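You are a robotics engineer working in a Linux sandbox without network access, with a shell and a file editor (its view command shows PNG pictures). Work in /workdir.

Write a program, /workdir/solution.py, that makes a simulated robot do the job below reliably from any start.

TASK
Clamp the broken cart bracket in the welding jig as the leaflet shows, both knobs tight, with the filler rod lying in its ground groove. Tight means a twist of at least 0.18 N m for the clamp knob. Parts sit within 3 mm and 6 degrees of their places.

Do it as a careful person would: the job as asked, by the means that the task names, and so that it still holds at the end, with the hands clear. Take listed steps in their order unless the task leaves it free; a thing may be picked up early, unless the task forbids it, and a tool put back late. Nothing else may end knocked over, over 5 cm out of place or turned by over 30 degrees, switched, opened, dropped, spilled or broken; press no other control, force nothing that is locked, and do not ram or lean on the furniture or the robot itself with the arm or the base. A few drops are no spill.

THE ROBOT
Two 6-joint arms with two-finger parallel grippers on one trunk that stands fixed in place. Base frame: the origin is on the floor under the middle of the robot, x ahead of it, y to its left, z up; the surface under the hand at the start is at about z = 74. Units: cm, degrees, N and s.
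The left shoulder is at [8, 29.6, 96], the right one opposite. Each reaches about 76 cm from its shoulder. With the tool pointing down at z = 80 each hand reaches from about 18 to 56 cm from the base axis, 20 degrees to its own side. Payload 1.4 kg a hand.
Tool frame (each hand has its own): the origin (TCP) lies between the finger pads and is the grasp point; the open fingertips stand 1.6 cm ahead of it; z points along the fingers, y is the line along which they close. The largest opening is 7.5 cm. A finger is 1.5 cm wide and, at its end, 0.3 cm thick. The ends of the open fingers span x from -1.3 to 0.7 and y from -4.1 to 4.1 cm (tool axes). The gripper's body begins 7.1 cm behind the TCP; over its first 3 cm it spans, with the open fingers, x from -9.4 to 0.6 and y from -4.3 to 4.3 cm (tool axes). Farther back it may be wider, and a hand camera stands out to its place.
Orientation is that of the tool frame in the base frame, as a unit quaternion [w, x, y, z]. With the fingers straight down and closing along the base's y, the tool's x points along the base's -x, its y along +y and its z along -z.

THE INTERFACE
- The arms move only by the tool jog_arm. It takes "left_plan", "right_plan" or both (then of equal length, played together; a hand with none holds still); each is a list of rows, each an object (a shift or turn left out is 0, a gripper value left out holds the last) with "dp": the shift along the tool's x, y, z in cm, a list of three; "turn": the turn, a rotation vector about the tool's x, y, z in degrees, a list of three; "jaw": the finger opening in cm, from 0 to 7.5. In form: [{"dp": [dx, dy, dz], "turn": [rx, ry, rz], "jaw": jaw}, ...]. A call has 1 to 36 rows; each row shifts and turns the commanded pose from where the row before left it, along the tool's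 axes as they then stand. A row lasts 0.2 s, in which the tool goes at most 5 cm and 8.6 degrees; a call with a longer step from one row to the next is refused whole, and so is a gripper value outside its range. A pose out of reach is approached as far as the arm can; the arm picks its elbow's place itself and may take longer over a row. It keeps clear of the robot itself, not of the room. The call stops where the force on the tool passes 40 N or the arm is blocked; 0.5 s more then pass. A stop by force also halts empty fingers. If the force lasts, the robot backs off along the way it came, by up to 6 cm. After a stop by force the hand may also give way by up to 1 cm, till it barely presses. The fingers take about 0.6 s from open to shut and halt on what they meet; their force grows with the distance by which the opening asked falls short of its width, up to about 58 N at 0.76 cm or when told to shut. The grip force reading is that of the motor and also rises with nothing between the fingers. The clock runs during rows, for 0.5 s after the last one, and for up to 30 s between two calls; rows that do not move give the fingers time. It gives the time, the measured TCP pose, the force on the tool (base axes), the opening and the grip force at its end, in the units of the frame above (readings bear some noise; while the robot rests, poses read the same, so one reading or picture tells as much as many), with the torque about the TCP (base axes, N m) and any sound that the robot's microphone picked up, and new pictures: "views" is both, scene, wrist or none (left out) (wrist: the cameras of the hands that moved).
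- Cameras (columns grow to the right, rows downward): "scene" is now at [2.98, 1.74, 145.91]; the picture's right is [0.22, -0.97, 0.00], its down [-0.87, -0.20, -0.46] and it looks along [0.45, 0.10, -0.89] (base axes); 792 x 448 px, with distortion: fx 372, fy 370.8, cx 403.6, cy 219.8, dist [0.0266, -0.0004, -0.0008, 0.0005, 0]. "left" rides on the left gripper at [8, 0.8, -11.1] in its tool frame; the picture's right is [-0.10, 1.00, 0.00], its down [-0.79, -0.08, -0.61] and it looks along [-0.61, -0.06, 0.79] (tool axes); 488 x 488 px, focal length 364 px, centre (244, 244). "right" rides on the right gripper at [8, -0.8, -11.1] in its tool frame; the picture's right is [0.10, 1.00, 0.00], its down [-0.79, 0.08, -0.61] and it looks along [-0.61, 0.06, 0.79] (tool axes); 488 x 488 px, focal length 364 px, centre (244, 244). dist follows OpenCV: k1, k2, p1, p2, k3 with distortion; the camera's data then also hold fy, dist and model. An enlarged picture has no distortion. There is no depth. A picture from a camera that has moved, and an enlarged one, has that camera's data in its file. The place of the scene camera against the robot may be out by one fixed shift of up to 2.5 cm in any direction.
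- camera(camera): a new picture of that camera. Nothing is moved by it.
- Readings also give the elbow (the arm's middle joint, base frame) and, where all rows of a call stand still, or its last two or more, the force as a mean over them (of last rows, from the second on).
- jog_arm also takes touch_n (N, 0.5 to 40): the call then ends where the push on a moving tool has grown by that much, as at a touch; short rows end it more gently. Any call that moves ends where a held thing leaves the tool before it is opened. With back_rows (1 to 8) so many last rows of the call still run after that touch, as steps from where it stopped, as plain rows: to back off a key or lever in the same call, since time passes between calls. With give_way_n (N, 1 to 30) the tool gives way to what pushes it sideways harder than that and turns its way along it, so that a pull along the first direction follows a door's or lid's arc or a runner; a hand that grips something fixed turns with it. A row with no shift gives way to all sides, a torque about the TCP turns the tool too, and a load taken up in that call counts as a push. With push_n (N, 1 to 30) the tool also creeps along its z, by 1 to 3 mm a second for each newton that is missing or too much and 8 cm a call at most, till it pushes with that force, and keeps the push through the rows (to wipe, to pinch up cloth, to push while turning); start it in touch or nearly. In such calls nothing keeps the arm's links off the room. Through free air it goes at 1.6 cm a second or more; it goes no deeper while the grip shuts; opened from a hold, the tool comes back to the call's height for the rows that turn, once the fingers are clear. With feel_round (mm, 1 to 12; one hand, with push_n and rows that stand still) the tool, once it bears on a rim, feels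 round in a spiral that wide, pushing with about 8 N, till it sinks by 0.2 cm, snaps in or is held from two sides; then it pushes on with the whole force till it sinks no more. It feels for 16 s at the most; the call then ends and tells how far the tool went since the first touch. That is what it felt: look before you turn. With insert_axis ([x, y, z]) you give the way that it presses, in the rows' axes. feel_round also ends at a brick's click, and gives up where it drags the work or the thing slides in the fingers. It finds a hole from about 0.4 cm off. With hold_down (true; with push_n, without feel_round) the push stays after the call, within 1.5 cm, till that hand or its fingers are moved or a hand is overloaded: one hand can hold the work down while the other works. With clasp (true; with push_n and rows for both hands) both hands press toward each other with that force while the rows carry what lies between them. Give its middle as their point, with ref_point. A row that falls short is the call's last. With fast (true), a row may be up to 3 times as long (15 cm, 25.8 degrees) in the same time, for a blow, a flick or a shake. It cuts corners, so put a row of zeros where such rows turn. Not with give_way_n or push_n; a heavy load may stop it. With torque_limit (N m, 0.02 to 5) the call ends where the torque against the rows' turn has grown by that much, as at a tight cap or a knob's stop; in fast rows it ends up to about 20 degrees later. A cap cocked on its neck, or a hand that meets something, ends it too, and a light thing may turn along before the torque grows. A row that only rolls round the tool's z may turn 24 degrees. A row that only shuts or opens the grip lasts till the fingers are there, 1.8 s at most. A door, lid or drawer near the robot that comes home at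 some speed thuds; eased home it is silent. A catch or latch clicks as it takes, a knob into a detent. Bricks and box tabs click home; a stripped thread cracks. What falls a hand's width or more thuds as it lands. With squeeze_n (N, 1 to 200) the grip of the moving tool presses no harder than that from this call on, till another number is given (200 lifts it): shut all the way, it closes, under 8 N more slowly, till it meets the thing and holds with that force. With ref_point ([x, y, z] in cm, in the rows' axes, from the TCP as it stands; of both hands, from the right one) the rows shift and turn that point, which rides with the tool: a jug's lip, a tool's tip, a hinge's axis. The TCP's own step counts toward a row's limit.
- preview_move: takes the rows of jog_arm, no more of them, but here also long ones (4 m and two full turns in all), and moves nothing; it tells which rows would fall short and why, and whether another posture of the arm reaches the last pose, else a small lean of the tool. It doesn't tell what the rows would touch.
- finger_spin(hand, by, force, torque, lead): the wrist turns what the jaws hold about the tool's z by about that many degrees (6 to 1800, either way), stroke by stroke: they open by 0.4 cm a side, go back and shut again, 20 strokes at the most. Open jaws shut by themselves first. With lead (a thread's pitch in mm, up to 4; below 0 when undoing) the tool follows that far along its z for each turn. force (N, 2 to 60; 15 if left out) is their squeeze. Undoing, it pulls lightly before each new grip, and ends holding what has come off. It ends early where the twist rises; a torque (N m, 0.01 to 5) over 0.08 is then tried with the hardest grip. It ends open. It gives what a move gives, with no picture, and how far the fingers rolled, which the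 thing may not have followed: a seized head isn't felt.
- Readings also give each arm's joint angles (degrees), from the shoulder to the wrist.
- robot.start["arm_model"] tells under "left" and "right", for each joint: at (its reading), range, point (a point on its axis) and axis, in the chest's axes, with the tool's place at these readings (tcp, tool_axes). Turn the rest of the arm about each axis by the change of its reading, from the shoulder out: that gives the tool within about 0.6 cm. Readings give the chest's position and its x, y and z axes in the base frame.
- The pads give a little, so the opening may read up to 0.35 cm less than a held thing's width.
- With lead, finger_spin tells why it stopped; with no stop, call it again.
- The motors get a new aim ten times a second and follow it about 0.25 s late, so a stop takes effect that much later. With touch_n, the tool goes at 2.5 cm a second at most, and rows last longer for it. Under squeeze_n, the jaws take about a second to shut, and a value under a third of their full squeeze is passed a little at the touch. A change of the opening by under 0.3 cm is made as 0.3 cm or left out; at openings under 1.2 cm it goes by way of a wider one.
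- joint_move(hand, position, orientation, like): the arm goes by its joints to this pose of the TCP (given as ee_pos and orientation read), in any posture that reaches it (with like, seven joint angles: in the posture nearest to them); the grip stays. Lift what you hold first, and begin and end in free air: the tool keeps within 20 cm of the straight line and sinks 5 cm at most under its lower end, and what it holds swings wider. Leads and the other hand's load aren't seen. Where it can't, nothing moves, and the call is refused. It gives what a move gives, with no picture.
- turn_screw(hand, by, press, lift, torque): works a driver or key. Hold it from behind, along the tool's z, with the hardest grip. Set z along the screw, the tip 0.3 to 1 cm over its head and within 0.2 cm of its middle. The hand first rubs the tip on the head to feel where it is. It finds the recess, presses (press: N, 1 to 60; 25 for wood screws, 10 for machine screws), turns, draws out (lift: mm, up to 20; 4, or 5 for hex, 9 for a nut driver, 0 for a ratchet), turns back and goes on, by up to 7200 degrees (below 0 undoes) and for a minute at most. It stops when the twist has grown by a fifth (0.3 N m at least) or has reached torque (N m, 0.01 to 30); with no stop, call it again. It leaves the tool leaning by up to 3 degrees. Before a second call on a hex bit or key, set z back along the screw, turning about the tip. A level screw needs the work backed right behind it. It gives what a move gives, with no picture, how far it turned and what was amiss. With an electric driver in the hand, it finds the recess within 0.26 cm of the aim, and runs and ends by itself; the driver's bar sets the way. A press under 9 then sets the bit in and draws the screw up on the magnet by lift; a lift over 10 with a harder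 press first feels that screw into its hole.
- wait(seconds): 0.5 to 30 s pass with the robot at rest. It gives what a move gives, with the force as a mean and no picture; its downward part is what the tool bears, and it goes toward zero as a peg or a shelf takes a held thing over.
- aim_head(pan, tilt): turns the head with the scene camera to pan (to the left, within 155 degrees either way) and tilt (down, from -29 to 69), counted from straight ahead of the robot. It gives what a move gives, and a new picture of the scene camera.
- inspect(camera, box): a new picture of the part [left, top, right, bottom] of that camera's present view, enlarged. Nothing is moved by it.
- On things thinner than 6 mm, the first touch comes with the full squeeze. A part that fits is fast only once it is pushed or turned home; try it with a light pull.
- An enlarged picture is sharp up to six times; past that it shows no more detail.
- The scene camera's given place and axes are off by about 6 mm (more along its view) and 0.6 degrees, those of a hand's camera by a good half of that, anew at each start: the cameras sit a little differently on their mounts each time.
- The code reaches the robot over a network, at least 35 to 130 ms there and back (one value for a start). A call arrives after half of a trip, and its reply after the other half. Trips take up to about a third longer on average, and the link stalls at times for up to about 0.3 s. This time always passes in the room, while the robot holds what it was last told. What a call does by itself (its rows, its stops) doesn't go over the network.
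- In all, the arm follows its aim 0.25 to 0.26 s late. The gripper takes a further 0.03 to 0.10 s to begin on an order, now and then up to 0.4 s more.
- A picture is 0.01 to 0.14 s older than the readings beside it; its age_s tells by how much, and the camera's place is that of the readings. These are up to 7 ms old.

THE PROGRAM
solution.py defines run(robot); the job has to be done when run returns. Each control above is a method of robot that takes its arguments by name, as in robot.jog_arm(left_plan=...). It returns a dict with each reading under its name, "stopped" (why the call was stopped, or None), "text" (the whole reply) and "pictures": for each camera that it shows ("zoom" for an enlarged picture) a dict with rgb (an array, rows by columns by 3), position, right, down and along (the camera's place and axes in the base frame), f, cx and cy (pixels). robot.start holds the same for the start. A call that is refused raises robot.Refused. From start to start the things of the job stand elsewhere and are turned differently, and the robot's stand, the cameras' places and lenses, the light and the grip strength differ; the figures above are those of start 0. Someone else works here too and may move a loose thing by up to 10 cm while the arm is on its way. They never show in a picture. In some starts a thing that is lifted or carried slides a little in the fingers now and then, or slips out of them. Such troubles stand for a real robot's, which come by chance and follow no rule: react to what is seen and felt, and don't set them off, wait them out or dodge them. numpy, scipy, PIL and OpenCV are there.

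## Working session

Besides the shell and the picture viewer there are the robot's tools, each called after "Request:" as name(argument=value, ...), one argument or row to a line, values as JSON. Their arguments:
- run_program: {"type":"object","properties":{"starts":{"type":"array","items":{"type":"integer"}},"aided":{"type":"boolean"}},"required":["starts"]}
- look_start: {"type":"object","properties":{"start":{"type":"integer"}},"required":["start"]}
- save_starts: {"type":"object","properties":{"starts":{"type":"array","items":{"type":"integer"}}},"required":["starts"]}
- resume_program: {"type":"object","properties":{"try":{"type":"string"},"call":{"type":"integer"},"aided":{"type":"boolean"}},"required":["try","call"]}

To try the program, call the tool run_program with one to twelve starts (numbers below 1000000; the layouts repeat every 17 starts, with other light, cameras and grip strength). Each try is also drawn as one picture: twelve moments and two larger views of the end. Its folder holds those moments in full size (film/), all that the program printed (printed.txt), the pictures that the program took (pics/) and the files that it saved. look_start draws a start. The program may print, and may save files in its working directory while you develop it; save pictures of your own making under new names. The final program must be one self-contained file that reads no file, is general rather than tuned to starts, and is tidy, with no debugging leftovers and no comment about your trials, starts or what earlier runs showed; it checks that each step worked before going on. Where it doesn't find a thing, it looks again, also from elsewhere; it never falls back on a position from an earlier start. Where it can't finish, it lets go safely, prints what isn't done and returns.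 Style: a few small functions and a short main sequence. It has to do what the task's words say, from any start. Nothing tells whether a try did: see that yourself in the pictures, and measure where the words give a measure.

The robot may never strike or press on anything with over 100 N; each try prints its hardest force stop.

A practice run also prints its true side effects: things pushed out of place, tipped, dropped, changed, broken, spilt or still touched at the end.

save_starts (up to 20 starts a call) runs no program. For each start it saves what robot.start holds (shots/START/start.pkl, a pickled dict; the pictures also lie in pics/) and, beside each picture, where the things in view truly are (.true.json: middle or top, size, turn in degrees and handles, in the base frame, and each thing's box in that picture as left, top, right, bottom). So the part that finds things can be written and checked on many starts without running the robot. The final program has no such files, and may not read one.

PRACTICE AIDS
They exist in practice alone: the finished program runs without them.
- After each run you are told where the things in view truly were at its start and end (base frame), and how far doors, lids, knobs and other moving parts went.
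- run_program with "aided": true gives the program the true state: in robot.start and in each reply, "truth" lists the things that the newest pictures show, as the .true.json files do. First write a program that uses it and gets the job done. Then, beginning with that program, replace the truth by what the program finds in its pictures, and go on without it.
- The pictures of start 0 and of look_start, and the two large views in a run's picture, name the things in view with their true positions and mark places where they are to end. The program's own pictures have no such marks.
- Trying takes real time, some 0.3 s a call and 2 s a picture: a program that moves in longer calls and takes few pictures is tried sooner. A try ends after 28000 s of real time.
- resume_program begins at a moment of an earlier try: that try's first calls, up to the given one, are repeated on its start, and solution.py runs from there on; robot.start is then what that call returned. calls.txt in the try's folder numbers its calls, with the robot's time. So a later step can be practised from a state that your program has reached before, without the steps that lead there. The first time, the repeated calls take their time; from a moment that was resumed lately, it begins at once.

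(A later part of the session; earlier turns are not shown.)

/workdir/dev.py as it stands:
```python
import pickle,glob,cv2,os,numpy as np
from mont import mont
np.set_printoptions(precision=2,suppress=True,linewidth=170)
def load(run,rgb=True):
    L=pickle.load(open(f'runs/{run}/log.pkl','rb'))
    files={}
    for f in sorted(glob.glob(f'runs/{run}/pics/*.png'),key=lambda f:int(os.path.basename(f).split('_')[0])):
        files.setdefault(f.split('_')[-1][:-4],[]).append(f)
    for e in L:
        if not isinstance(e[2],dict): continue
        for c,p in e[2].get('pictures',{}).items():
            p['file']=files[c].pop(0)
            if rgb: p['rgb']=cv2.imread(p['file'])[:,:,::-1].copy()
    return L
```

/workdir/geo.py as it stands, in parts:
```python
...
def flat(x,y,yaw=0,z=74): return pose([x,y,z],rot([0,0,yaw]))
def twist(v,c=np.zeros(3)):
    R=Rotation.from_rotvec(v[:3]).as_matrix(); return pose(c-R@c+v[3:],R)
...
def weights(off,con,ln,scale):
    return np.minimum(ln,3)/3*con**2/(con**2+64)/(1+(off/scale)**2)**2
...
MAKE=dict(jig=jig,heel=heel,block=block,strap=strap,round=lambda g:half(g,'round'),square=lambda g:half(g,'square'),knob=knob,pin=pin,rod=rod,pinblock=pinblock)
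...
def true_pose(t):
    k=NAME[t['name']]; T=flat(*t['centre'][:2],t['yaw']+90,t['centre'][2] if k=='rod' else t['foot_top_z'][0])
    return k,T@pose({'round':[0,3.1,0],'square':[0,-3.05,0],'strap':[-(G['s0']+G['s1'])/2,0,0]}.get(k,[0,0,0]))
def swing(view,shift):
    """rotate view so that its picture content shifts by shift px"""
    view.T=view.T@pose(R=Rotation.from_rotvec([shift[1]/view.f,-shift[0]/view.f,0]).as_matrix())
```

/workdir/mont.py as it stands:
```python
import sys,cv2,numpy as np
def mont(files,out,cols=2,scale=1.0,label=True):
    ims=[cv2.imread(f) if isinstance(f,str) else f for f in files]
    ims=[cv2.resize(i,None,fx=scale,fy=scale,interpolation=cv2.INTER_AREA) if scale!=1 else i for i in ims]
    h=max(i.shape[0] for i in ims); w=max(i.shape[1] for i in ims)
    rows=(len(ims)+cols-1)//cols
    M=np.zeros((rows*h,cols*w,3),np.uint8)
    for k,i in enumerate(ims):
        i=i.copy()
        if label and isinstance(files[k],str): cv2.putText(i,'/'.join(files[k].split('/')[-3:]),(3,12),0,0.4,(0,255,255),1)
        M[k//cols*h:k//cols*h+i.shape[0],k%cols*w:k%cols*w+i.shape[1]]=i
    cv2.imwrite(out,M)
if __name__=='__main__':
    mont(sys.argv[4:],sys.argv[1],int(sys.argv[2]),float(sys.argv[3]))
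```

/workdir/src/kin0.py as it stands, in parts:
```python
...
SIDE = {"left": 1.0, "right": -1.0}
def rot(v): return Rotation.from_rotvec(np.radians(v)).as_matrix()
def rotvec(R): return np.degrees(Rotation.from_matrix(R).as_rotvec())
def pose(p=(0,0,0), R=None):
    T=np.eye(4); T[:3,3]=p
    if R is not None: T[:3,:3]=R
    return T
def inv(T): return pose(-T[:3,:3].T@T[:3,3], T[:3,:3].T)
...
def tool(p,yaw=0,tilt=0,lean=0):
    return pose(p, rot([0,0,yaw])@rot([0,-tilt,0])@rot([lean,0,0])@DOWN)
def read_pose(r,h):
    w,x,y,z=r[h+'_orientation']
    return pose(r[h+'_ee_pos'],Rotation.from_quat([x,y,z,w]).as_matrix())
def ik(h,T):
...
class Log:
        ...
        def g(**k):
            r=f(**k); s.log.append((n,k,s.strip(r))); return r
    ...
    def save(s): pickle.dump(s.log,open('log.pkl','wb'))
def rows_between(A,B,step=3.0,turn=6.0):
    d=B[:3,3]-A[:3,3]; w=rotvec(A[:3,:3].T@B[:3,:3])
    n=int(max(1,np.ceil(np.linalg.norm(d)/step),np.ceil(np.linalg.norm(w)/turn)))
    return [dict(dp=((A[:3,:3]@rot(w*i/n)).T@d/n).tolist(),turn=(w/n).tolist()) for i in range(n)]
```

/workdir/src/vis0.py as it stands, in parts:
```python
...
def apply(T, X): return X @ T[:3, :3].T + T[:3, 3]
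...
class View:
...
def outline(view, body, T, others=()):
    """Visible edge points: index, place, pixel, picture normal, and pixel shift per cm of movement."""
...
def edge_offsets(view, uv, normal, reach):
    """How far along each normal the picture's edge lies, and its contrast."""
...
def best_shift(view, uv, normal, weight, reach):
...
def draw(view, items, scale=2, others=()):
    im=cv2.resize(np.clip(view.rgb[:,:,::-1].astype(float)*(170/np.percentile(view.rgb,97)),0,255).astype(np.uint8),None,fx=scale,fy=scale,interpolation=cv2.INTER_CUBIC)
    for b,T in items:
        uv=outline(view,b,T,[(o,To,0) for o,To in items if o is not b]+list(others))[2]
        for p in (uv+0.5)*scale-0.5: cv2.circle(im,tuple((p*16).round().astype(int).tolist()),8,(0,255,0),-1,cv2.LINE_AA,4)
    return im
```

```bash
cd /workdir; cat >> src/kin0.py <<'E'
LINKS=[((6,0,96),2),((2,0,0),1),((0,0,26.4),1),((24.5,0,6),1),((7.4,0,0),2),((0,0,0),0)]
def fk(h,q):
    s=SIDE[h]; T=pose([0,30*s,0]); frames=[]
    for (off,ax),a in zip(LINKS,(-s*q[0],q[1],q[2]-90,q[3],s*(q[4]-90),-s*q[5])):
        T=T@pose(off,rot(np.eye(3)[ax]*a)); frames.append((T[:3,3],T[:3,ax]))
    return T@pose([16.63,0,-4.4],rot([0,90,0])),frames
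E
cat > /tmp/t.py <<'E'
from dev import *
for f in('src/kin0.py','src/vis0.py','geo.py'): exec(open(f).read())
from scipy.optimize import least_squares
G,items,V,MOUNT=pickle.load(open('ba.pkl','rb'))
L=load('006_start0',False)
def Q(r,h): return np.array(r[h+'_joint angles'])[[0,1,3,4,5,6]]
for h in SIDE:
    D=[]
    for vi,(cam,i,T,r,T0) in enumerate(V):
        if cam!=h or vi in (3,4,5,6,7,15,18,42) or 19<=vi<=24 or vi>42: continue
        R=read_pose(r,h); q=ik(h,R)[[0,1,3,4,5,6]]; qp=Q(L[i-1][2],h); D.append((q,T@inv(MOUNT[h]),np.sign(np.round((q-qp)/2)),R))
    print('fk check',fk(h,D[0][0])[0][:3,3]-D[0][3][:3,3],D[0][0],Q(V[1 if h=='left' else 25][3],h))
    for use in ('o','oc','ocb'):
        def res(x):
            out=[]
            for q,A,sg,_ in D:
                T,fr=fk(h,q); com=apply(T,np.array([-4.4,0,-14.])); tau=np.array([np.cross(com-p,[0,0,-1])@a for p,a in fr])*[-SIDE[h],1,1,1,SIDE[h],-SIDE[h]]
                M=fk(h,q+x[:6]+('c' in use)*x[6:12]*tau/10+('b' in use)*x[12:18]*sg)[0]
                out+=[(A[:3,3]-M[:3,3]-x[18:21])/0.05,rotvec(A[:3,:3]@M[:3,:3].T)/0.15]
            return np.r_[np.ravel(out),x/np.r_[[3]*6,[1]*6,[0.3]*6,[0.3]*3]]
        r=least_squares(res,np.zeros(21)); e=r.fun[:-21].reshape(-1,2,3)
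        print(h,use,r.x,'\n  rms',e[:,0].std(0)*0.05,e[:,1].std(0)*0.15)
# small steps
C=np.zeros(3);h='right'
tr={i:(T@inv(MOUNT[h]))[:3,3] for cam,i,T,r,_ in V if cam==h}
for i in range(55,96):
    row=L[i][1]['right_plan'][0]; C=C+read_pose(L[i-1][2],h)[:3,:3]@row.get('dp',[0,0,0])
    if i in tr: print(i,C,'read',np.array(L[i][2]['right_ee_pos'])-[43.06,1.93,88.08]-C,'true',tr[i]-[43.06,0.85,87.8]-C)
E
python3 /tmp/t.py | sed 's/  */ /g'
```

```text
fk check [ 0. -0. -0.] [37.13 42.24 68.76 56.73 99.01 36.28] [37.1 42.2 68.8 56.7 99. 36.2]
left o [-0.15 0.28 -0.79 6.57 -0.47 -1.31 0. 0. 0. 0. 0. 0. -0. 0. -0. 0. 0. 0. 2.16 0.34 -0.31] 
 rms [0.09 0.09 0.02] [0.16 0.12 0.11]
left oc [-0.35 1.27 -2.56 6.12 -0.44 -1.52 0. -0.12 0.6 0.97 1.13 0. 0. -0. -0. -0. -0. 0. 1.94 0.3 -0.04] 
 rms [0.03 0.08 0.02] [0.1 0.12 0.11]
left ocb [-0.48 1.7 -3.21 6.36 -0.45 -1.64 -0. -0.17 0.68 0.87 0.95 0. -0.09 0.03 0.03 -0.02 -0.02 -0.03 1.81 0.26 -0.09] 
 rms [0.04 0.06 0.02] [0.11 0.13 0.05]
fk check [0. 0. 0.] [ 40.98 50.25 54.56 63.77 100.05 39.86] [ 41. 50.3 54.4 63.9 100. 39.8]
right o [ 0.18 0.27 0.61 2.61 0.32 0.66 -0. 0. 0. 0. 0. -0. -0. -0. 0. -0. 0. 0. 1.21 -0.3 0.31] 
 rms [0.11 0.09 0.07] [0.18 0.16 0.18]
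right oc [ 0.01 0.7 -1.7 2.64 0.34 0.49 -0. -0.03 0.68 0.6 1.84 -0. -0. 0. 0. -0. -0. 0. 1.03 -0.26 0.33] 
 rms [0.07 0.08 0.06] [0.08 0.17 0.18]
right ocb [-0.13 1.07 -2.47 2.88 0.32 0.35 0. -0.07 0.81 0.48 2.03 0. -0.08 0.02 0.01 -0.08 -0.04 -0.05 0.89 -0.22 0.3 ] 
 rms [0.07 0.06 0.06] [0.08 0.17 0.16]
56 [ 0.16 -0. 0. ] read [0.01 0.05 0.12] true [-0.03 0.06 0.16]
58 [ 0.32 -0. 0. ] read [0.09 0.09 0.04] true [-0.01 0.18 0.07]
60 [ 0.48 -0. 0. ] read [-0.01 0.06 -0. ] true [-0.1 0.16 0.01]
62 [ 0.32 -0. 0. ] read [-0.09 -0.01 -0.22] true [-0.12 0.01 -0.24]
64 [ 0.16 -0. 0. ] read [-0.05 -0.05 -0.23] true [-0.09 -0.09 -0.28]
66 [ 0. -0. 0.] read [-0.02 -0.02 -0.23] true [ 0.02 -0.13 -0.26]
68 [0. 0.16 0. ] read [ 0.01 -0.03 -0.1 ] true [ 0.06 -0.13 -0.08]
70 [0. 0.32 0. ] read [ 0.03 0.11 -0.09] true [ 0.11 0. -0.06]
72 [0. 0.48 0. ] read [ 0.09 -0.01 0.02] true [ 0.14 -0.1 0.02]
74 [0. 0.32 0. ] read [-0.04 0.05 -0.14] true [ 0.01 -0.06 -0.2 ]
76 [0. 0.16 0. ] read [-0.01 0.02 -0.2 ] true [-0.07 0.05 -0.23]
78 [ 0. -0. 0.] read [-0.1 0.05 -0.16] true [-0.2 0.09 -0.21]
80 [ 0. -0. 0.16] read [-0.02 0.04 -0.23] true [-0.14 0.13 -0.25]
82 [ 0. -0. 0.32] read [ 0.04 0.11 -0.09] true [-0.05 0.18 -0.07]
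84 [ 0. -0. 0.48] read [ 0.03 0.11 -0.12] true [-0.06 0.17 -0.12]
86 [ 0. -0. 0.32] read [ 0.02 0.02 -0.04] true [-0.09 0.11 -0.06]
88 [ 0. -0. 0.16] read [0.04 0.05 0.08] true [-0.06 0.12 0.08]
90 [ 0. -0. 0.] read [-0. 0.04 -0.02] true [-0.08 0.06 -0.04]
91 [ 0. -0. 0.] read [ 0.05 -0.03 -0.04] true [-0.06 0.04 -0.04]
92 [ 0. -0. 0.] read [ 0.03 0. -0.03] true [-0.07 0.04 -0.04]
93 [ 0. -0. 0.] read [ 0.05 -0.03 -0.16] true [-0.07 0.04 -0.19]
94 [ 0. -0. 0.] read [ 0.03 0.02 -0.11] true [-0.06 0.05 -0.12]
95 [ 0. -0. 0.] read [ 0.07 0.03 -0.12] true [ 0. 0.05 -0.12]
```

```bash
cd /workdir
python3 - <<'E'
from dev import *
exec(open('src/kin0.py').read())
for p,y,t in (([22,34,106],0,25),([22,33,106],20,20),([20,33,105],30,25),([20,33,103],0,15),([21,33,107],0,30)): print(p,y,t,ik('left',tool(p,y,t)))
E
cat src/kin0.py > solution.py && cat >> solution.py <<'E'
def proj(p,X):
    d=np.array(X)-p['position']; z=d@p['along']
    return np.array([p['cx']+p['f']*(d@p['right'])/z, p['cy']+p['f']*(d@p['down'])/z])
def run(robot):
    robot=Log(robot)
    r=robot.start
    plans={h:rows_between(read_pose(r,h),tool([22,33*SIDE[h],107],0,25)) for h in SIDE}
    n=max(len(p) for p in plans.values())
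    r=robot.jog_arm(**{h+'_plan':p+[{}]*(n-len(p)) for h,p in plans.items()})
    r=robot.aim_head(pan=0,tilt=58)
    p=r['pictures']['scene']; truth=r['truth']
    P=np.array([proj(p,[x,y,74]) for x in (16,84) for y in (-52,52)])
    lo,hi=np.maximum(P.min(0),0),np.minimum(P.max(0),[792,448]); mid=(lo+hi)/2
    for a,b in ((lo[0],mid[0]+8),(mid[0]-8,hi[0])):
        for c,d in ((lo[1],mid[1]+8),(mid[1]-8,hi[1])):
            robot.inspect(camera='scene',box=[int(a),int(c),int(b),int(d)])
    for t in truth:
        if t['name'] in('clamp knob','round bracket half'):
            u,v=proj(p,t['centre']); robot.inspect(camera='scene',box=[int(u-60),int(v-34),int(u+60),int(v+34)])
    robot.save()
E
```

```text
[22, 34, 106] 0 25 [-17.15 -32.01   0.   109.14  78.85  82.84 -15.63]
[22, 33, 106] 20 20 [ -9.64 -28.29   0.   106.56  82.03  93.53   9.75]
[20, 33, 105] 30 25 [ -7.42 -36.9    0.   113.23  80.37  99.34  20.65]
[20, 33, 103] 0 15 [-12.14 -30.32   0.   114.21  81.43  86.88 -11.74]
[21, 33, 107] 0 30 [-15.95 -37.76   0.   109.96  78.76  82.1  -13.9 ]
```

Request:
run_program(
  starts=[1,2,3,5,6,8,9,10,14,15],
  aided=true,
)

```text
start 1: the program ran to its end; ended at 5 s after 9 calls; force stops 0; side effects: none; picture: runs/007_start1/film.png
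truly, at the start (base frame, cm): backing block middle [34.5, 41.8, 75.0], turned -57.0 degrees; heel bar middle [52.0, -17.2, 75.4], turned -43.0 degrees; locating pin middle [56.5, 28.5, 77.2], turned -111.0 degrees; locating pin middle [54.9, 24.4, 77.2], turned -111.0 degrees; round bracket half middle [32.9, 23.3, 75.0], turned 16.0 degrees; square bracket half middle [59.5, 2.6, 75.0], turned -96.0 degrees; clamp strap middle [59.5, 39.5, 74.5], turned -69.0 degrees; clamp strap middle [47.7, 44.7, 74.5], turned -135.0 degrees; filler rod middle [36.2, -10.2, 75.6], turned -77.0 degrees; clamp knob middle [30.1, 10.0, 75.1], turned 69.0 degrees; clamp knob middle [40.2, -18.6, 75.1], turned -177.0 degrees; rod rest middle [36.2, -10.2, 74.8], turned -77.0 degrees; pin block middle [55.7, 26.4, 75.1], turned -111.0 degrees
truly, at the end (base frame, cm): backing block middle [34.5, 41.8, 75.0], turned -57.0 degrees; heel bar middle [52.0, -17.2, 75.4], turned -43.0 degrees; locating pin middle [56.5, 28.5, 77.2], turned -111.0 degrees; locating pin middle [54.9, 24.4, 77.2], turned -111.0 degrees; round bracket half middle [32.9, 23.3, 75.0], turned 16.0 degrees; square bracket half middle [59.5, 2.6, 75.0], turned -96.0 degrees; clamp strap middle [59.5, 39.5, 74.5], turned -69.0 degrees; clamp strap middle [47.7, 44.7, 74.5], turned -135.0 degrees; filler rod middle [36.2, -10.2, 75.6], turned -77.0 degrees; clamp knob middle [30.1, 10.0, 75.1], turned 69.0 degrees; clamp knob middle [40.2, -18.6, 75.1], turned -177.0 degrees; drink holder middle [32.5, -43.8, 76.8], turned -90.0 degrees; console lid middle [41.5, -39.5, 75.2], turned -90.0 degrees; stem cap middle [31.5, -55.5, 74.7], turned -90.0 degrees; ball cup middle [49.5, -35.5, 75.1], turned -90.0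 degrees; rod rest middle [36.2, -10.2, 74.8], turned -77.0 degrees

start 2: the program ran to its end; ended at 5 s after 9 calls; force stops 0; side effects: none; picture: runs/007_start2/film.png
truly, at the start (base frame, cm): backing block middle [31.5, 19.5, 75.0], turned 156.0 degrees; heel bar middle [31.5, -31.7, 75.4], turned 99.0 degrees; locating pin middle [54.7, 28.1, 77.2], turned -105.0 degrees; locating pin middle [53.6, 23.9, 77.2], turned -105.0 degrees; round bracket half middle [33.5, 5.9, 75.0], turned -162.0 degrees; square bracket half middle [59.1, -25.6, 75.0], turned -135.0 degrees; clamp strap middle [36.7, 34.3, 74.5], turned 101.0 degrees; clamp strap middle [73.3, 22.4, 74.5], turned -75.0 degrees; filler rod middle [36.8, -13.9, 75.6], turned -93.0 degrees; clamp knob middle [41.6, -20.1, 75.1], turned -123.0 degrees; clamp knob middle [30.7, -4.6, 75.1], turned -19.0 degrees; rod rest middle [36.8, -13.9, 74.8], turned -93.0 degrees; pin block middle [54.1, 26.0, 75.1], turned -105.0 degrees
truly, at the end (base frame, cm): backing block middle [31.5, 19.5, 75.0], turned 156.0 degrees; heel bar middle [31.5, -31.7, 75.4], turned 99.0 degrees; locating pin middle [54.7, 28.1, 77.2], turned -105.0 degrees; locating pin middle [53.6, 23.9, 77.2], turned -105.0 degrees; round bracket half middle [33.5, 5.9, 75.0], turned -162.0 degrees; square bracket half middle [59.1, -25.6, 75.0], turned -135.0 degrees; clamp strap middle [36.7, 34.3, 74.5], turned 101.0 degrees; clamp strap middle [73.3, 22.4, 74.5], turned -75.0 degrees; filler rod middle [36.8, -13.9, 75.6], turned -93.0 degrees; clamp knob middle [41.6, -20.1, 75.1], turned -123.0 degrees; clamp knob middle [30.7, -4.6, 75.1], turned -19.0 degrees; drink holder middle [32.5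, -53.8, 76.8], turned -90.0 degrees; rod rest middle [36.8, -13.9, 74.8], turned -93.0 degrees; console lid middle [41.5, -49.5, 75.2], turned -90.0 degrees; ball cup middle [49.5, -45.5, 75.1], turned -90.0 degrees

start 3: the program ran to its end; ended at 4 s after 9 calls; force stops 0; side effects: none; picture: runs/007_start3/film.png
truly, at the start (base frame, cm): backing block middle [28.0, 4.4, 75.0], turned -136.0 degrees; heel bar middle [56.5, -40.3, 75.4], turned 148.0 degrees; locating pin middle [52.2, 13.6, 77.2], turned -98.0 degrees; locating pin middle [51.6, 9.2, 77.2], turned -98.0 degrees; round bracket half middle [43.4, 25.3, 75.0], turned 110.0 degrees; square bracket half middle [41.1, -31.0, 75.0], turned -55.0 degrees; clamp strap middle [31.8, 26.8, 74.5], turned -150.0 degrees; clamp strap middle [35.5, 2.0, 74.5], turned -175.0 degrees; filler rod middle [30.4, -16.0, 75.6], turned -84.0 degrees; clamp knob middle [53.7, -4.7, 75.1], turned 156.0 degrees; clamp knob middle [21.1, -20.9, 75.1], turned 58.0 degrees; rod rest middle [30.4, -16.0, 74.8], turned -84.0 degrees; pin block middle [51.9, 11.4, 75.1], turned -98.0 degrees
truly, at the end (base frame, cm): backing block middle [28.0, 4.4, 75.0], turned -136.0 degrees; heel bar middle [56.5, -40.3, 75.4], turned 148.0 degrees; locating pin middle [52.2, 13.6, 77.2], turned -98.0 degrees; locating pin middle [51.6, 9.2, 77.2], turned -98.0 degrees; round bracket half middle [43.4, 25.3, 75.0], turned 110.0 degrees; square bracket half middle [41.1, -31.0, 75.0], turned -55.0 degrees; clamp strap middle [31.8, 26.8, 74.5], turned -150.0 degrees; clamp strap middle [35.5, 2.0, 74.5], turned -175.0 degrees; filler rod middle [30.4, -16.0, 75.6], turned -84.0 degrees; clamp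 knob middle [53.7, -4.7, 75.1], turned 156.0 degrees; clamp knob middle [21.1, -20.9, 75.1], turned 58.0 degrees; rod rest middle [30.4, -16.0, 74.8], turned -84.0 degrees; drink holder middle [27.5, -58.8, 76.8], turned -90.0 degrees; console lid middle [36.5, -54.5, 75.2], turned -90.0 degrees; ball cup middle [44.5, -50.5, 75.1], turned -90.0 degrees

start 5: the program ran to its end; ended at 5 s after 9 calls; force stops 0; side effects: none; picture: runs/007_start5/film.png
truly, at the start (base frame, cm): backing block middle [25.7, 26.8, 75.0], turned -3.0 degrees; heel bar middle [57.4, -0.5, 75.4], turned 73.0 degrees; locating pin middle [59.5, 37.1, 77.2], turned -77.0 degrees; locating pin middle [60.5, 32.8, 77.2], turned -77.0 degrees; round bracket half middle [55.4, 19.0, 75.0], turned -78.0 degrees; square bracket half middle [38.3, -21.2, 75.0], turned 45.0 degrees; clamp strap middle [38.1, 44.5, 74.5], turned -131.0 degrees; clamp strap middle [27.1, 37.2, 74.5], turned 117.0 degrees; filler rod middle [26.2, -12.9, 75.6], turned -122.0 degrees; clamp knob middle [48.3, -22.2, 75.1], turned 141.0 degrees; clamp knob middle [29.5, 6.1, 75.1], turned -144.0 degrees; rod rest middle [26.2, -12.9, 74.8], turned -122.0 degrees; pin block middle [60.0, 34.9, 75.1], turned -77.0 degrees
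truly, at the end (base frame, cm): backing block middle [25.7, 26.8, 75.0], turned -3.0 degrees; heel bar middle [57.4, -0.5, 75.4], turned 73.0 degrees; locating pin middle [59.5, 37.1, 77.2], turned -77.0 degrees; locating pin middle [60.5, 32.8, 77.2], turned -77.0 degrees; round bracket half middle [55.4, 19.0, 75.0], turned -78.0 degrees; square bracket half middle [38.3, -21.2, 75.0], turned 45.0 degrees; clamp strap middle [38.1, 44.5, 74.5], turned -131.0 degrees; clamp strap middle [27.1, 37.2, 74.5], turned 117.0 degrees; filler rod middle [26.2, -12.9, 75.6], turned -122.0 degrees; clamp knob middle [48.3, -22.2, 75.1], turned 141.0 degrees; clamp knob middle [29.5, 6.1, 75.1], turned -144.0 degrees; drink holder middle [27.5, -43.8, 76.8], turned -90.0 degrees; console lid middle [36.5, -39.5, 75.2], turned -90.0 degrees; rod rest middle [26.2, -12.9, 74.8], turned -122.0 degrees; ball cup middle [44.5, -35.5, 75.1], turned -90.0 degrees; stem cap middle [26.5, -55.5, 74.7], turned -90.0 degrees

start 6: the program ran to its end; ended at 4 s after 9 calls; force stops 0; side effects: none; picture: runs/007_start6/film.png
truly, at the start (base frame, cm): backing block middle [39.9, 23.0, 75.0], turned -91.0 degrees; heel bar middle [55.5, -23.6, 75.4], turned 105.0 degrees; locating pin middle [51.7, 16.1, 77.2], turned -104.0 degrees; locating pin middle [50.6, 11.8, 77.2], turned -104.0 degrees; round bracket half middle [52.1, 38.1, 75.0], turned -153.0 degrees; square bracket half middle [45.1, -40.6, 75.0], turned 52.0 degrees; clamp strap middle [55.5, 1.6, 74.5], turned 85.0 degrees; clamp strap middle [32.2, 7.4, 74.5], turned 5.0 degrees; filler rod middle [29.1, -24.7, 75.6], turned -126.0 degrees; clamp knob middle [27.7, -2.8, 75.1], turned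 -72.0 degrees; clamp knob middle [55.7, -6.6, 75.1], turned 178.0 degrees; drink holder middle [27.5, -58.8, 76.8], turned -90.0 degrees; console lid middle [36.5, -54.5, 75.2], turned -90.0 degrees; ball cup middle [44.5, -50.5, 75.1], turned -90.0 degrees; rod rest middle [29.1, -24.7, 74.8], turned -126.0 degrees; pin block middle [51.2, 14.0, 75.1], turned -104.0 degrees
truly, at the end (base frame, cm): backing block middle [39.9, 23.0, 75.0], turned -91.0 degrees; heel bar middle [55.5, -23.6, 75.4], turned 105.0 degrees; locating pin middle [51.7, 16.1, 77.2], turned -104.0 degrees; locating pin middle [50.6, 11.8, 77.2], turned -104.0 degrees; round bracket half middle [52.1, 38.1, 75.0], turned -153.0 degrees; square bracket half middle [45.1, -40.6, 75.0], turned 52.0 degrees; clamp strap middle [55.5, 1.6, 74.5], turned 85.0 degrees; clamp strap middle [32.2, 7.4, 74.5], turned 5.0 degrees; filler rod middle [29.1, -24.7, 75.6], turned -126.0 degrees; clamp knob middle [27.7, -2.8, 75.1], turned -72.0 degrees; clamp knob middle [55.7, -6.6, 75.1], turned 178.0 degrees; rod rest middle [29.1, -24.7, 74.8], turned -126.0 degrees; drink holder middle [27.5, -58.8, 76.8], turned -90.0 degrees; console lid middle [36.5, -54.5, 75.2], turned -90.0 degrees; ball cup middle [44.5, -50.5, 75.1], turned -90.0 degrees

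start 8: the program ran to its end; ended at 4 s after 9 calls; force stops 0; side effects: none; picture: runs/007_start8/film.png
truly, at the start (base frame, cm): backing block middle [60.4, 22.3, 75.0], turned 121.0 degrees; heel bar middle [63.8, -17.6, 75.4], turned -94.0 degrees; locating pin middle [53.4, 35.9, 77.2], turned -90.0 degrees; locating pin middle [53.4, 31.5, 77.2], turned -90.0 degrees; round bracket half middle [40.8, 30.0, 75.0], turned 165.0 degrees; square bracket half middle [61.7, -2.9, 75.0], turned -62.0 degrees; clamp strap middle [31.6, 44.6, 74.5], turned 85.0 degrees; filler rod middle [37.1, -18.0, 75.6], turned -52.0 degrees; clamp knob middle [62.9, -33.2, 75.1], turned -101.0 degrees; clamp knob middle [47.6, -19.6, 75.1], turned -123.0 degrees; drink holder middle [32.5, -48.8, 76.8], turned -90.0 degrees; console lid middle [41.5, -44.5, 75.2], turned -90.0 degrees; ball cup middle [49.5, -40.5, 75.1], turned -90.0 degrees; ball cup middle [49.5, -47.1, 75.1], turned -90.0 degrees; stem cap middle [31.5, -60.5, 74.7], turned -90.0 degrees; rod rest middle [37.1, -18.0, 74.8], turned -52.0 degrees
truly, at the end (base frame, cm): backing block middle [60.4, 22.3, 75.0], turned 121.0 degrees; heel bar middle [63.8, -17.6, 75.4], turned -94.0 degrees; locating pin middle [53.4, 35.9, 77.2], turned -90.0 degrees; locating pin middle [53.4, 31.5, 77.2], turned -90.0 degrees; round bracket half middle [40.8, 30.0, 75.0], turned 165.0 degrees; square bracket half middle [61.7, -2.9, 75.0], turned -62.0 degrees; clamp strap middle [31.6, 44.6, 74.5], turned 85.0 degrees; clamp strap middle [51.6, 47.0, 74.5], turned 111.0 degrees; filler rod middle [37.1, -18.0, 75.6], turned -52.0 degrees; clamp knob middle [62.9, -33.2, 75.1], turned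 -101.0 degrees; clamp knob middle [47.6, -19.6, 75.1], turned -123.0 degrees; drink holder middle [32.5, -48.8, 76.8], turned -90.0 degrees; rod rest middle [37.1, -18.0, 74.8], turned -52.0 degrees; console lid middle [41.5, -44.5, 75.2], turned -90.0 degrees; ball cup middle [49.5, -40.5, 75.1], turned -90.0 degrees; stem cap middle [31.5, -60.5, 74.7], turned -90.0 degrees

start 9: the program ran to its end; ended at 4 s after 9 calls; force stops 0; side effects: none; picture: runs/007_start9/film.png
truly, at the start (base frame, cm): backing block middle [54.7, -2.6, 75.0], turned 31.0 degrees; heel bar middle [52.5, -41.4, 75.4], turned -21.0 degrees; locating pin middle [42.8, 17.4, 77.2], turned -66.0 degrees; locating pin middle [44.6, 13.4, 77.2], turned -66.0 degrees; round bracket half middle [33.6, 24.2, 75.0], turned -3.0 degrees; square bracket half middle [28.9, -36.1, 75.0], turned 160.0 degrees; clamp strap middle [64.3, 17.1, 74.5], turned -14.0 degrees; clamp strap middle [28.9, 13.4, 74.5], turned -153.0 degrees; filler rod middle [40.3, -32.9, 75.6], turned -59.0 degrees; clamp knob middle [26.2, -15.9, 75.1], turned 27.0 degrees; clamp knob middle [45.4, -26.2, 75.1], turned -98.0 degrees; pin block middle [43.7, 15.4, 75.1], turned -66.0 degrees; rod rest middle [40.3, -32.9, 74.8], turned -59.0 degrees
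truly, at the end (base frame, cm): backing block middle [54.7, -2.6, 75.0], turned 31.0 degrees; heel bar middle [52.5, -41.4, 75.4], turned -21.0 degrees; locating pin middle [42.8, 17.4, 77.2], turned -66.0 degrees; locating pin middle [44.6, 13.4, 77.2], turned -66.0 degrees; round bracket half middle [33.6, 24.2, 75.0], turned -3.0 degrees; square bracket half middle [28.9, -36.1, 75.0], turned 160.0 degrees; clamp strap middle [64.3, 17.1, 74.5], turned -14.0 degrees; clamp strap middle [28.9, 13.4, 74.5], turned -153.0 degrees; filler rod middle [40.3, -32.9, 75.6], turned -59.0 degrees; clamp knob middle [26.2, -15.9, 75.1], turned 27.0 degrees; clamp knob middle [45.4, -26.2, 75.1], turned -98.0 degrees; rod rest middle [40.3, -32.9, 74.8], turned -59.0 degrees; drink holder middle [27.5, -58.8, 76.8], turned -90.0 degrees; console lid middle [36.5, -54.5, 75.2], turned -90.0 degrees; pin block middle [43.7, 15.4, 75.1], turned -66.0 degrees; ball cup middle [44.5, -50.5, 75.1], turned -90.0 degrees

start 10: the program ran to its end; ended at 4 s after 9 calls; force stops 0; side effects: none; picture: runs/007_start10/film.png
truly, at the start (base frame, cm): backing block middle [31.6, 8.5, 75.0], turned 62.0 degrees; heel bar middle [68.2, -35.8, 75.4], turned 81.0 degrees; locating pin middle [55.8, 24.7, 77.2], turned -103.0 degrees; locating pin middle [54.8, 20.5, 77.2], turned -103.0 degrees; round bracket half middle [32.9, 24.5, 75.0], turned 105.0 degrees; square bracket half middle [53.7, -29.7, 75.0], turned 59.0 degrees; clamp strap middle [44.8, 41.3, 74.5], turned -96.0 degrees; clamp strap middle [53.7, 14.6, 74.5], turned -84.0 degrees; filler rod middle [35.3, -15.5, 75.6], turned -68.0 degrees; clamp knob middle [35.8, -7.6, 75.1],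 turned 141.0 degrees; clamp knob middle [42.8, -33.2, 75.1], turned -99.0 degrees; rod rest middle [35.3, -15.5, 74.8], turned -68.0 degrees; pin block middle [55.3, 22.6, 75.1], turned -103.0 degrees; ball cup middle [49.5, -45.5, 75.1], turned -90.0 degrees
truly, at the end (base frame, cm): backing block middle [31.6, 8.5, 75.0], turned 62.0 degrees; heel bar middle [68.2, -35.8, 75.4], turned 81.0 degrees; locating pin middle [55.8, 24.7, 77.2], turned -103.0 degrees; locating pin middle [54.8, 20.5, 77.2], turned -103.0 degrees; round bracket half middle [32.9, 24.5, 75.0], turned 105.0 degrees; square bracket half middle [53.7, -29.7, 75.0], turned 59.0 degrees; clamp strap middle [44.8, 41.3, 74.5], turned -96.0 degrees; clamp strap middle [53.7, 14.6, 74.5], turned -84.0 degrees; filler rod middle [35.3, -15.5, 75.6], turned -68.0 degrees; clamp knob middle [35.8, -7.6, 75.1], turned 141.0 degrees; clamp knob middle [42.8, -33.2, 75.1], turned -99.0 degrees; drink holder middle [32.5, -53.8, 76.8], turned -90.0 degrees; rod rest middle [35.3, -15.5, 74.8], turned -68.0 degrees; console lid middle [41.5, -49.5, 75.2], turned -90.0 degrees; ball cup middle [49.5, -45.5, 75.1], turned -90.0 degrees

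start 14: the program ran to its end; ended at 4 s after 9 calls; force stops 0; side effects: none; picture: runs/007_start14/film.png
truly, at the start (base frame, cm): backing block middle [58.1, 13.4, 75.0], turned -37.0 degrees; heel bar middle [57.2, -38.7, 75.4], turned 91.0 degrees; locating pin middle [55.2, 26.6, 77.2], turned -101.0 degrees; locating pin middle [54.4, 22.3, 77.2], turned -101.0 degrees; round bracket half middle [39.9, 11.9, 75.0], turned 130.0 degrees; square bracket half middle [50.8, -28.1, 75.0], turned -105.0 degrees; clamp strap middle [44.5, 23.2, 74.5], turned -145.0 degrees; clamp strap middle [32.9, 25.4, 74.5], turned -29.0 degrees; filler rod middle [35.8, -12.9, 75.6], turned -59.0 degrees; clamp knob middle [46.6, -42.8, 75.1], turned 67.0 degrees; clamp knob middle [31.2, -35.7, 75.1], turned 71.0 degrees; rod rest middle [35.8, -12.9, 74.8], turned -59.0 degrees; pin block middle [54.8, 24.4, 75.1], turned -101.0 degrees
truly, at the end (base frame, cm): backing block middle [58.1, 13.4, 75.0], turned -37.0 degrees; heel bar middle [57.2, -38.7, 75.4], turned 91.0 degrees; locating pin middle [55.2, 26.6, 77.2], turned -101.0 degrees; locating pin middle [54.4, 22.3, 77.2], turned -101.0 degrees; round bracket half middle [39.9, 11.9, 75.0], turned 130.0 degrees; square bracket half middle [50.8, -28.1, 75.0], turned -105.0 degrees; clamp strap middle [44.5, 23.2, 74.5], turned -145.0 degrees; clamp strap middle [32.9, 25.4, 74.5], turned -29.0 degrees; filler rod middle [35.8, -12.9, 75.6], turned -59.0 degrees; clamp knob middle [46.6, -42.8, 75.1], turned 67.0 degrees; clamp knob middle [31.2, -35.7, 75.1], turned 71.0 degrees; rod rest middle [35.8, -12.9, 74.8], turned -59.0 degrees; drink holder middle [32.5, -58.8,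 76.8], turned -90.0 degrees; console lid middle [41.5, -54.5, 75.2], turned -90.0 degrees

start 15: the program ran to its end; ended at 4 s after 9 calls; force stops 0; side effects: none; picture: runs/007_start15/film.png
truly, at the start (base frame, cm): backing block middle [37.3, 20.6, 75.0], turned -6.0 degrees; heel bar middle [28.1, -33.4, 75.4], turned 13.0 degrees; locating pin middle [58.6, 19.6, 77.2], turned -70.0 degrees; round bracket half middle [28.9, -1.4, 75.0], turned -77.0 degrees; square bracket half middle [28.5, -43.7, 75.0], turned -166.0 degrees; clamp strap middle [29.8, 10.1, 74.5], turned -171.0 degrees; clamp strap middle [43.2, 11.0, 74.5], turned -59.0 degrees; filler rod middle [26.6, -19.5, 75.6], turned -68.0 degrees; clamp knob middle [29.9, -11.7, 75.1], turned 1.0 degrees; clamp knob middle [51.8, -34.0, 75.1], turned 97.0 degrees; rod rest middle [26.6, -19.5, 74.8], turned -68.0 degrees; pin block middle [57.8, 21.7, 75.1], turned -70.0 degrees
truly, at the end (base frame, cm): backing block middle [37.3, 20.6, 75.0], turned -6.0 degrees; heel bar middle [28.1, -33.4, 75.4], turned 13.0 degrees; locating pin middle [57.1, 23.8, 77.2], turned -70.0 degrees; locating pin middle [58.6, 19.6, 77.2], turned -70.0 degrees; round bracket half middle [28.9, -1.4, 75.0], turned -77.0 degrees; square bracket half middle [28.5, -43.7, 75.0], turned -166.0 degrees; clamp strap middle [29.8, 10.1, 74.5], turned -171.0 degrees; clamp strap middle [43.2, 11.0, 74.5], turned -59.0 degrees; filler rod middle [26.6, -19.5, 75.6], turned -68.0 degrees; clamp knob middle [29.9, -11.7, 75.1], turned 1.0 degrees; clamp knob middle [51.8, -34.0, 75.1], turned 97.0 degrees; rod rest middle [26.6, -19.5, 74.8], turned -68.0 degrees; drink holder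 middle [27.5, -58.8, 76.8], turned -90.0 degrees; console lid middle [36.5, -54.5, 75.2], turned -90.0 degrees; ball cup middle [44.5, -50.5, 75.1], turned -90.0 degrees
```

```bash
cd /workdir
cat > /tmp/t.py <<'E'
from dev import *
ims=[]
for s in (8,6,3,15):
    L=load(f'007_start{s}')
    for e in L[-3:]:
        x=e[2]['pictures']['zoom']['rgb'][:,:,::-1]; x=x[113:333,236:556]
        ims.append(cv2.resize((np.clip(x/np.percentile(x,90)*0.9,0,1)**0.6*255).astype(np.uint8),None,fx=1.5,fy=1.5,interpolation=cv2.INTER_CUBIC))
mont(ims[:9],'v/a.png',3)
E
python3 /tmp/t.py
```

```text
(no output)
```

View /workdir/v/a.png

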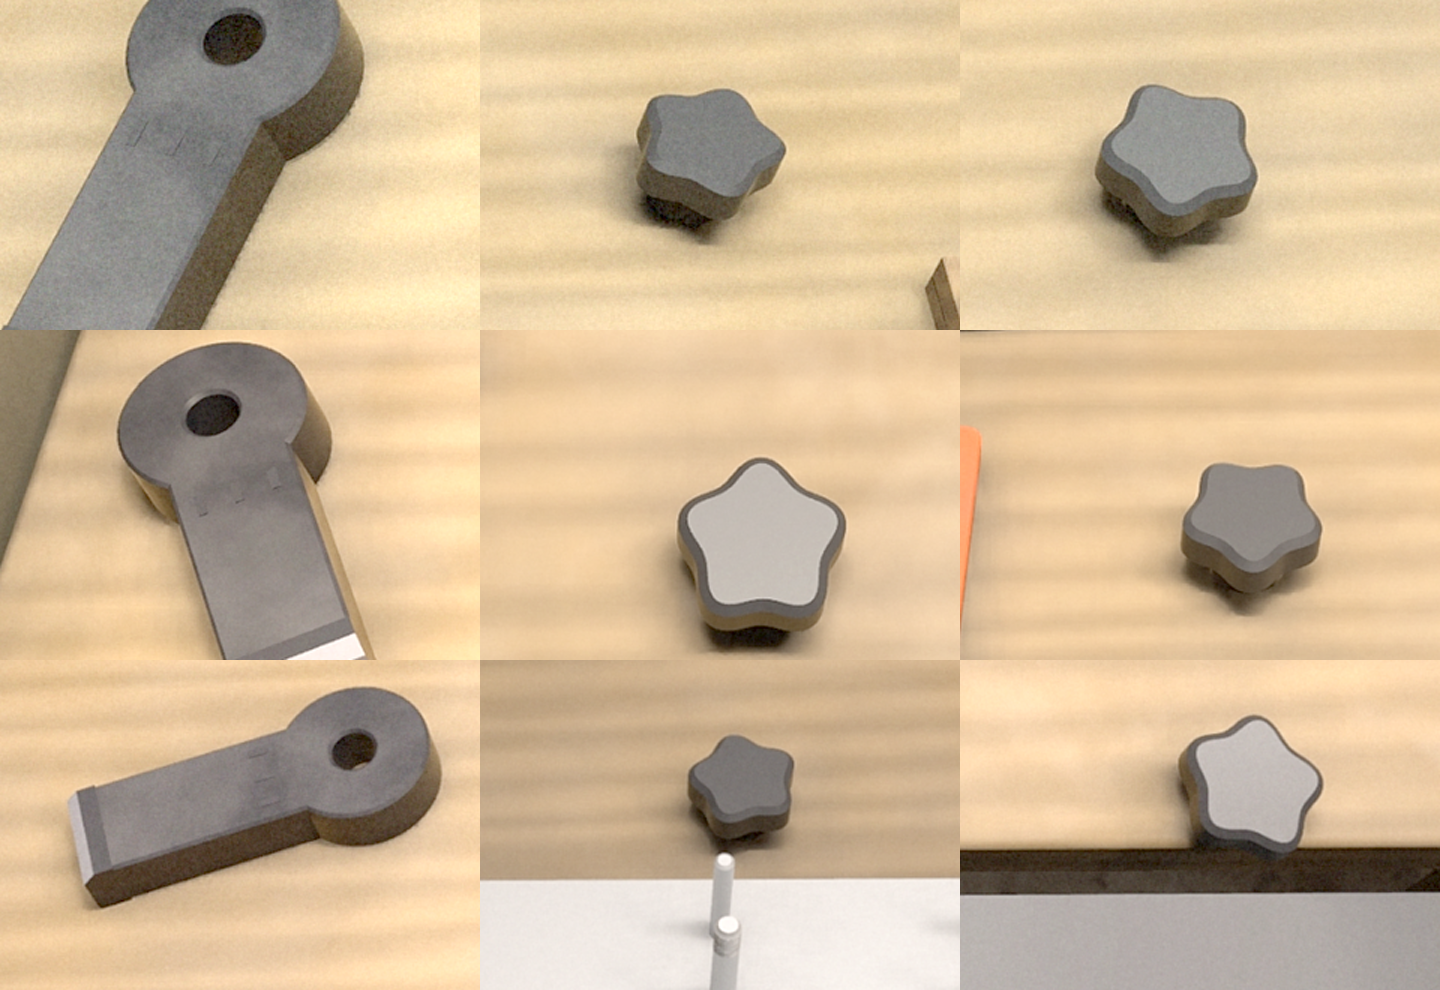

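```bash
cd /workdir; cat > /tmp/t.py <<'E'
from dev import *
for f in('src/kin0.py','src/vis0.py','geo.py'): exec(open(f).read())
G=pickle.load(open('ba.pkl','rb'))[0]
G.update(nr=1.63,na=0.17,nz0=1.25,nz1=2.1,nc=0.88,ns=0.95,n2=0,rb=0.45,rbz=1.55)
V=[]
for s in (1,2,3,5,6,8,9,10,14,15):
    L=load(f'007_start{s}'); ts=[t for t in L[2][2]['truth'] if t['name'] in('clamp knob','round bracket half')]
    for e,t in zip(L[-len(ts):],ts):
        v=View(e[2]['pictures']['zoom']); v.k,v.P=true_pose(t)
        if v.k=='knob': v.P=v.P@flat(0,0,-18,0)
        e=outline(v,MAKE[v.k](G),v.P); swing(v,best_shift(v,e[2],e[3],e[5],70)[1]); V.append(v)
keys=['nr','na','nz0','nz1','nc','ns','n2','rb','rbz','rl','rw','rr','rho']; n=len(keys)
for it,reach in enumerate([6,5,4,4,3,3,2,2,2,2]):
    B={k:MAKE[k](G) for k in('knob','round')}
    FAST=True; D={k:np.array([(MAKE[k]({**G,q:G[q]+1e-6}).samples[:,:3]-B[k].samples[:,:3])/1e-6 for q in keys]) for k in B}; FAST=False
    N=n+4*len(V); H=np.eye(N); g=np.zeros(N)
    for j,v in enumerate(V):
        idx,P,uv,nr,rate,ln=outline(v,B[v.k],v.P); off,con=edge_offsets(v,uv,nr,reach); W=weights(off,con,ln,reach/2)
        J=np.c_[(D[v.k][:,idx]*(rate@v.P[:3,:3])).sum(2).T,np.cross(P-v.P[:3,3],rate)[:,2],rate]; ix=np.r_[:n,n+4*j:n+4*j+4]
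        H[np.ix_(ix,ix)]+=J.T@(J*W[:,None]); g[ix]+=J.T@(W*off); H[ix[-1],ix[-1]]+=300
    H[:n,:n]+=np.eye(n)*(1e7 if it<2 else 30); d=np.linalg.solve(H,g)
    for k,x in zip(keys,d): G[k]+=x
    for j,v in enumerate(V): v.P=twist(np.r_[0,0,d[n+4*j:n+4*j+4]],v.P[:3,3])@v.P
print({k:round(float(G[k]),3) for k in keys})
mont([draw(v,[(B[v.k],v.P)],2)[280:620,560:1040] for v in V[3:21:2]],'v/a.png',3)
E
python3 /tmp/t.py
```

```text
{'nr': 1.637, 'na': 0.193, 'nz0': 1.15, 'nz1': 2.066, 'nc': 0.872, 'ns': 0.881, 'n2': 0.004, 'rb': 0.416, 'rbz': 1.586, 'rl': 8.546, 'rw': 1.471, 'rr': 2.266, 'rho': 0.718}
```

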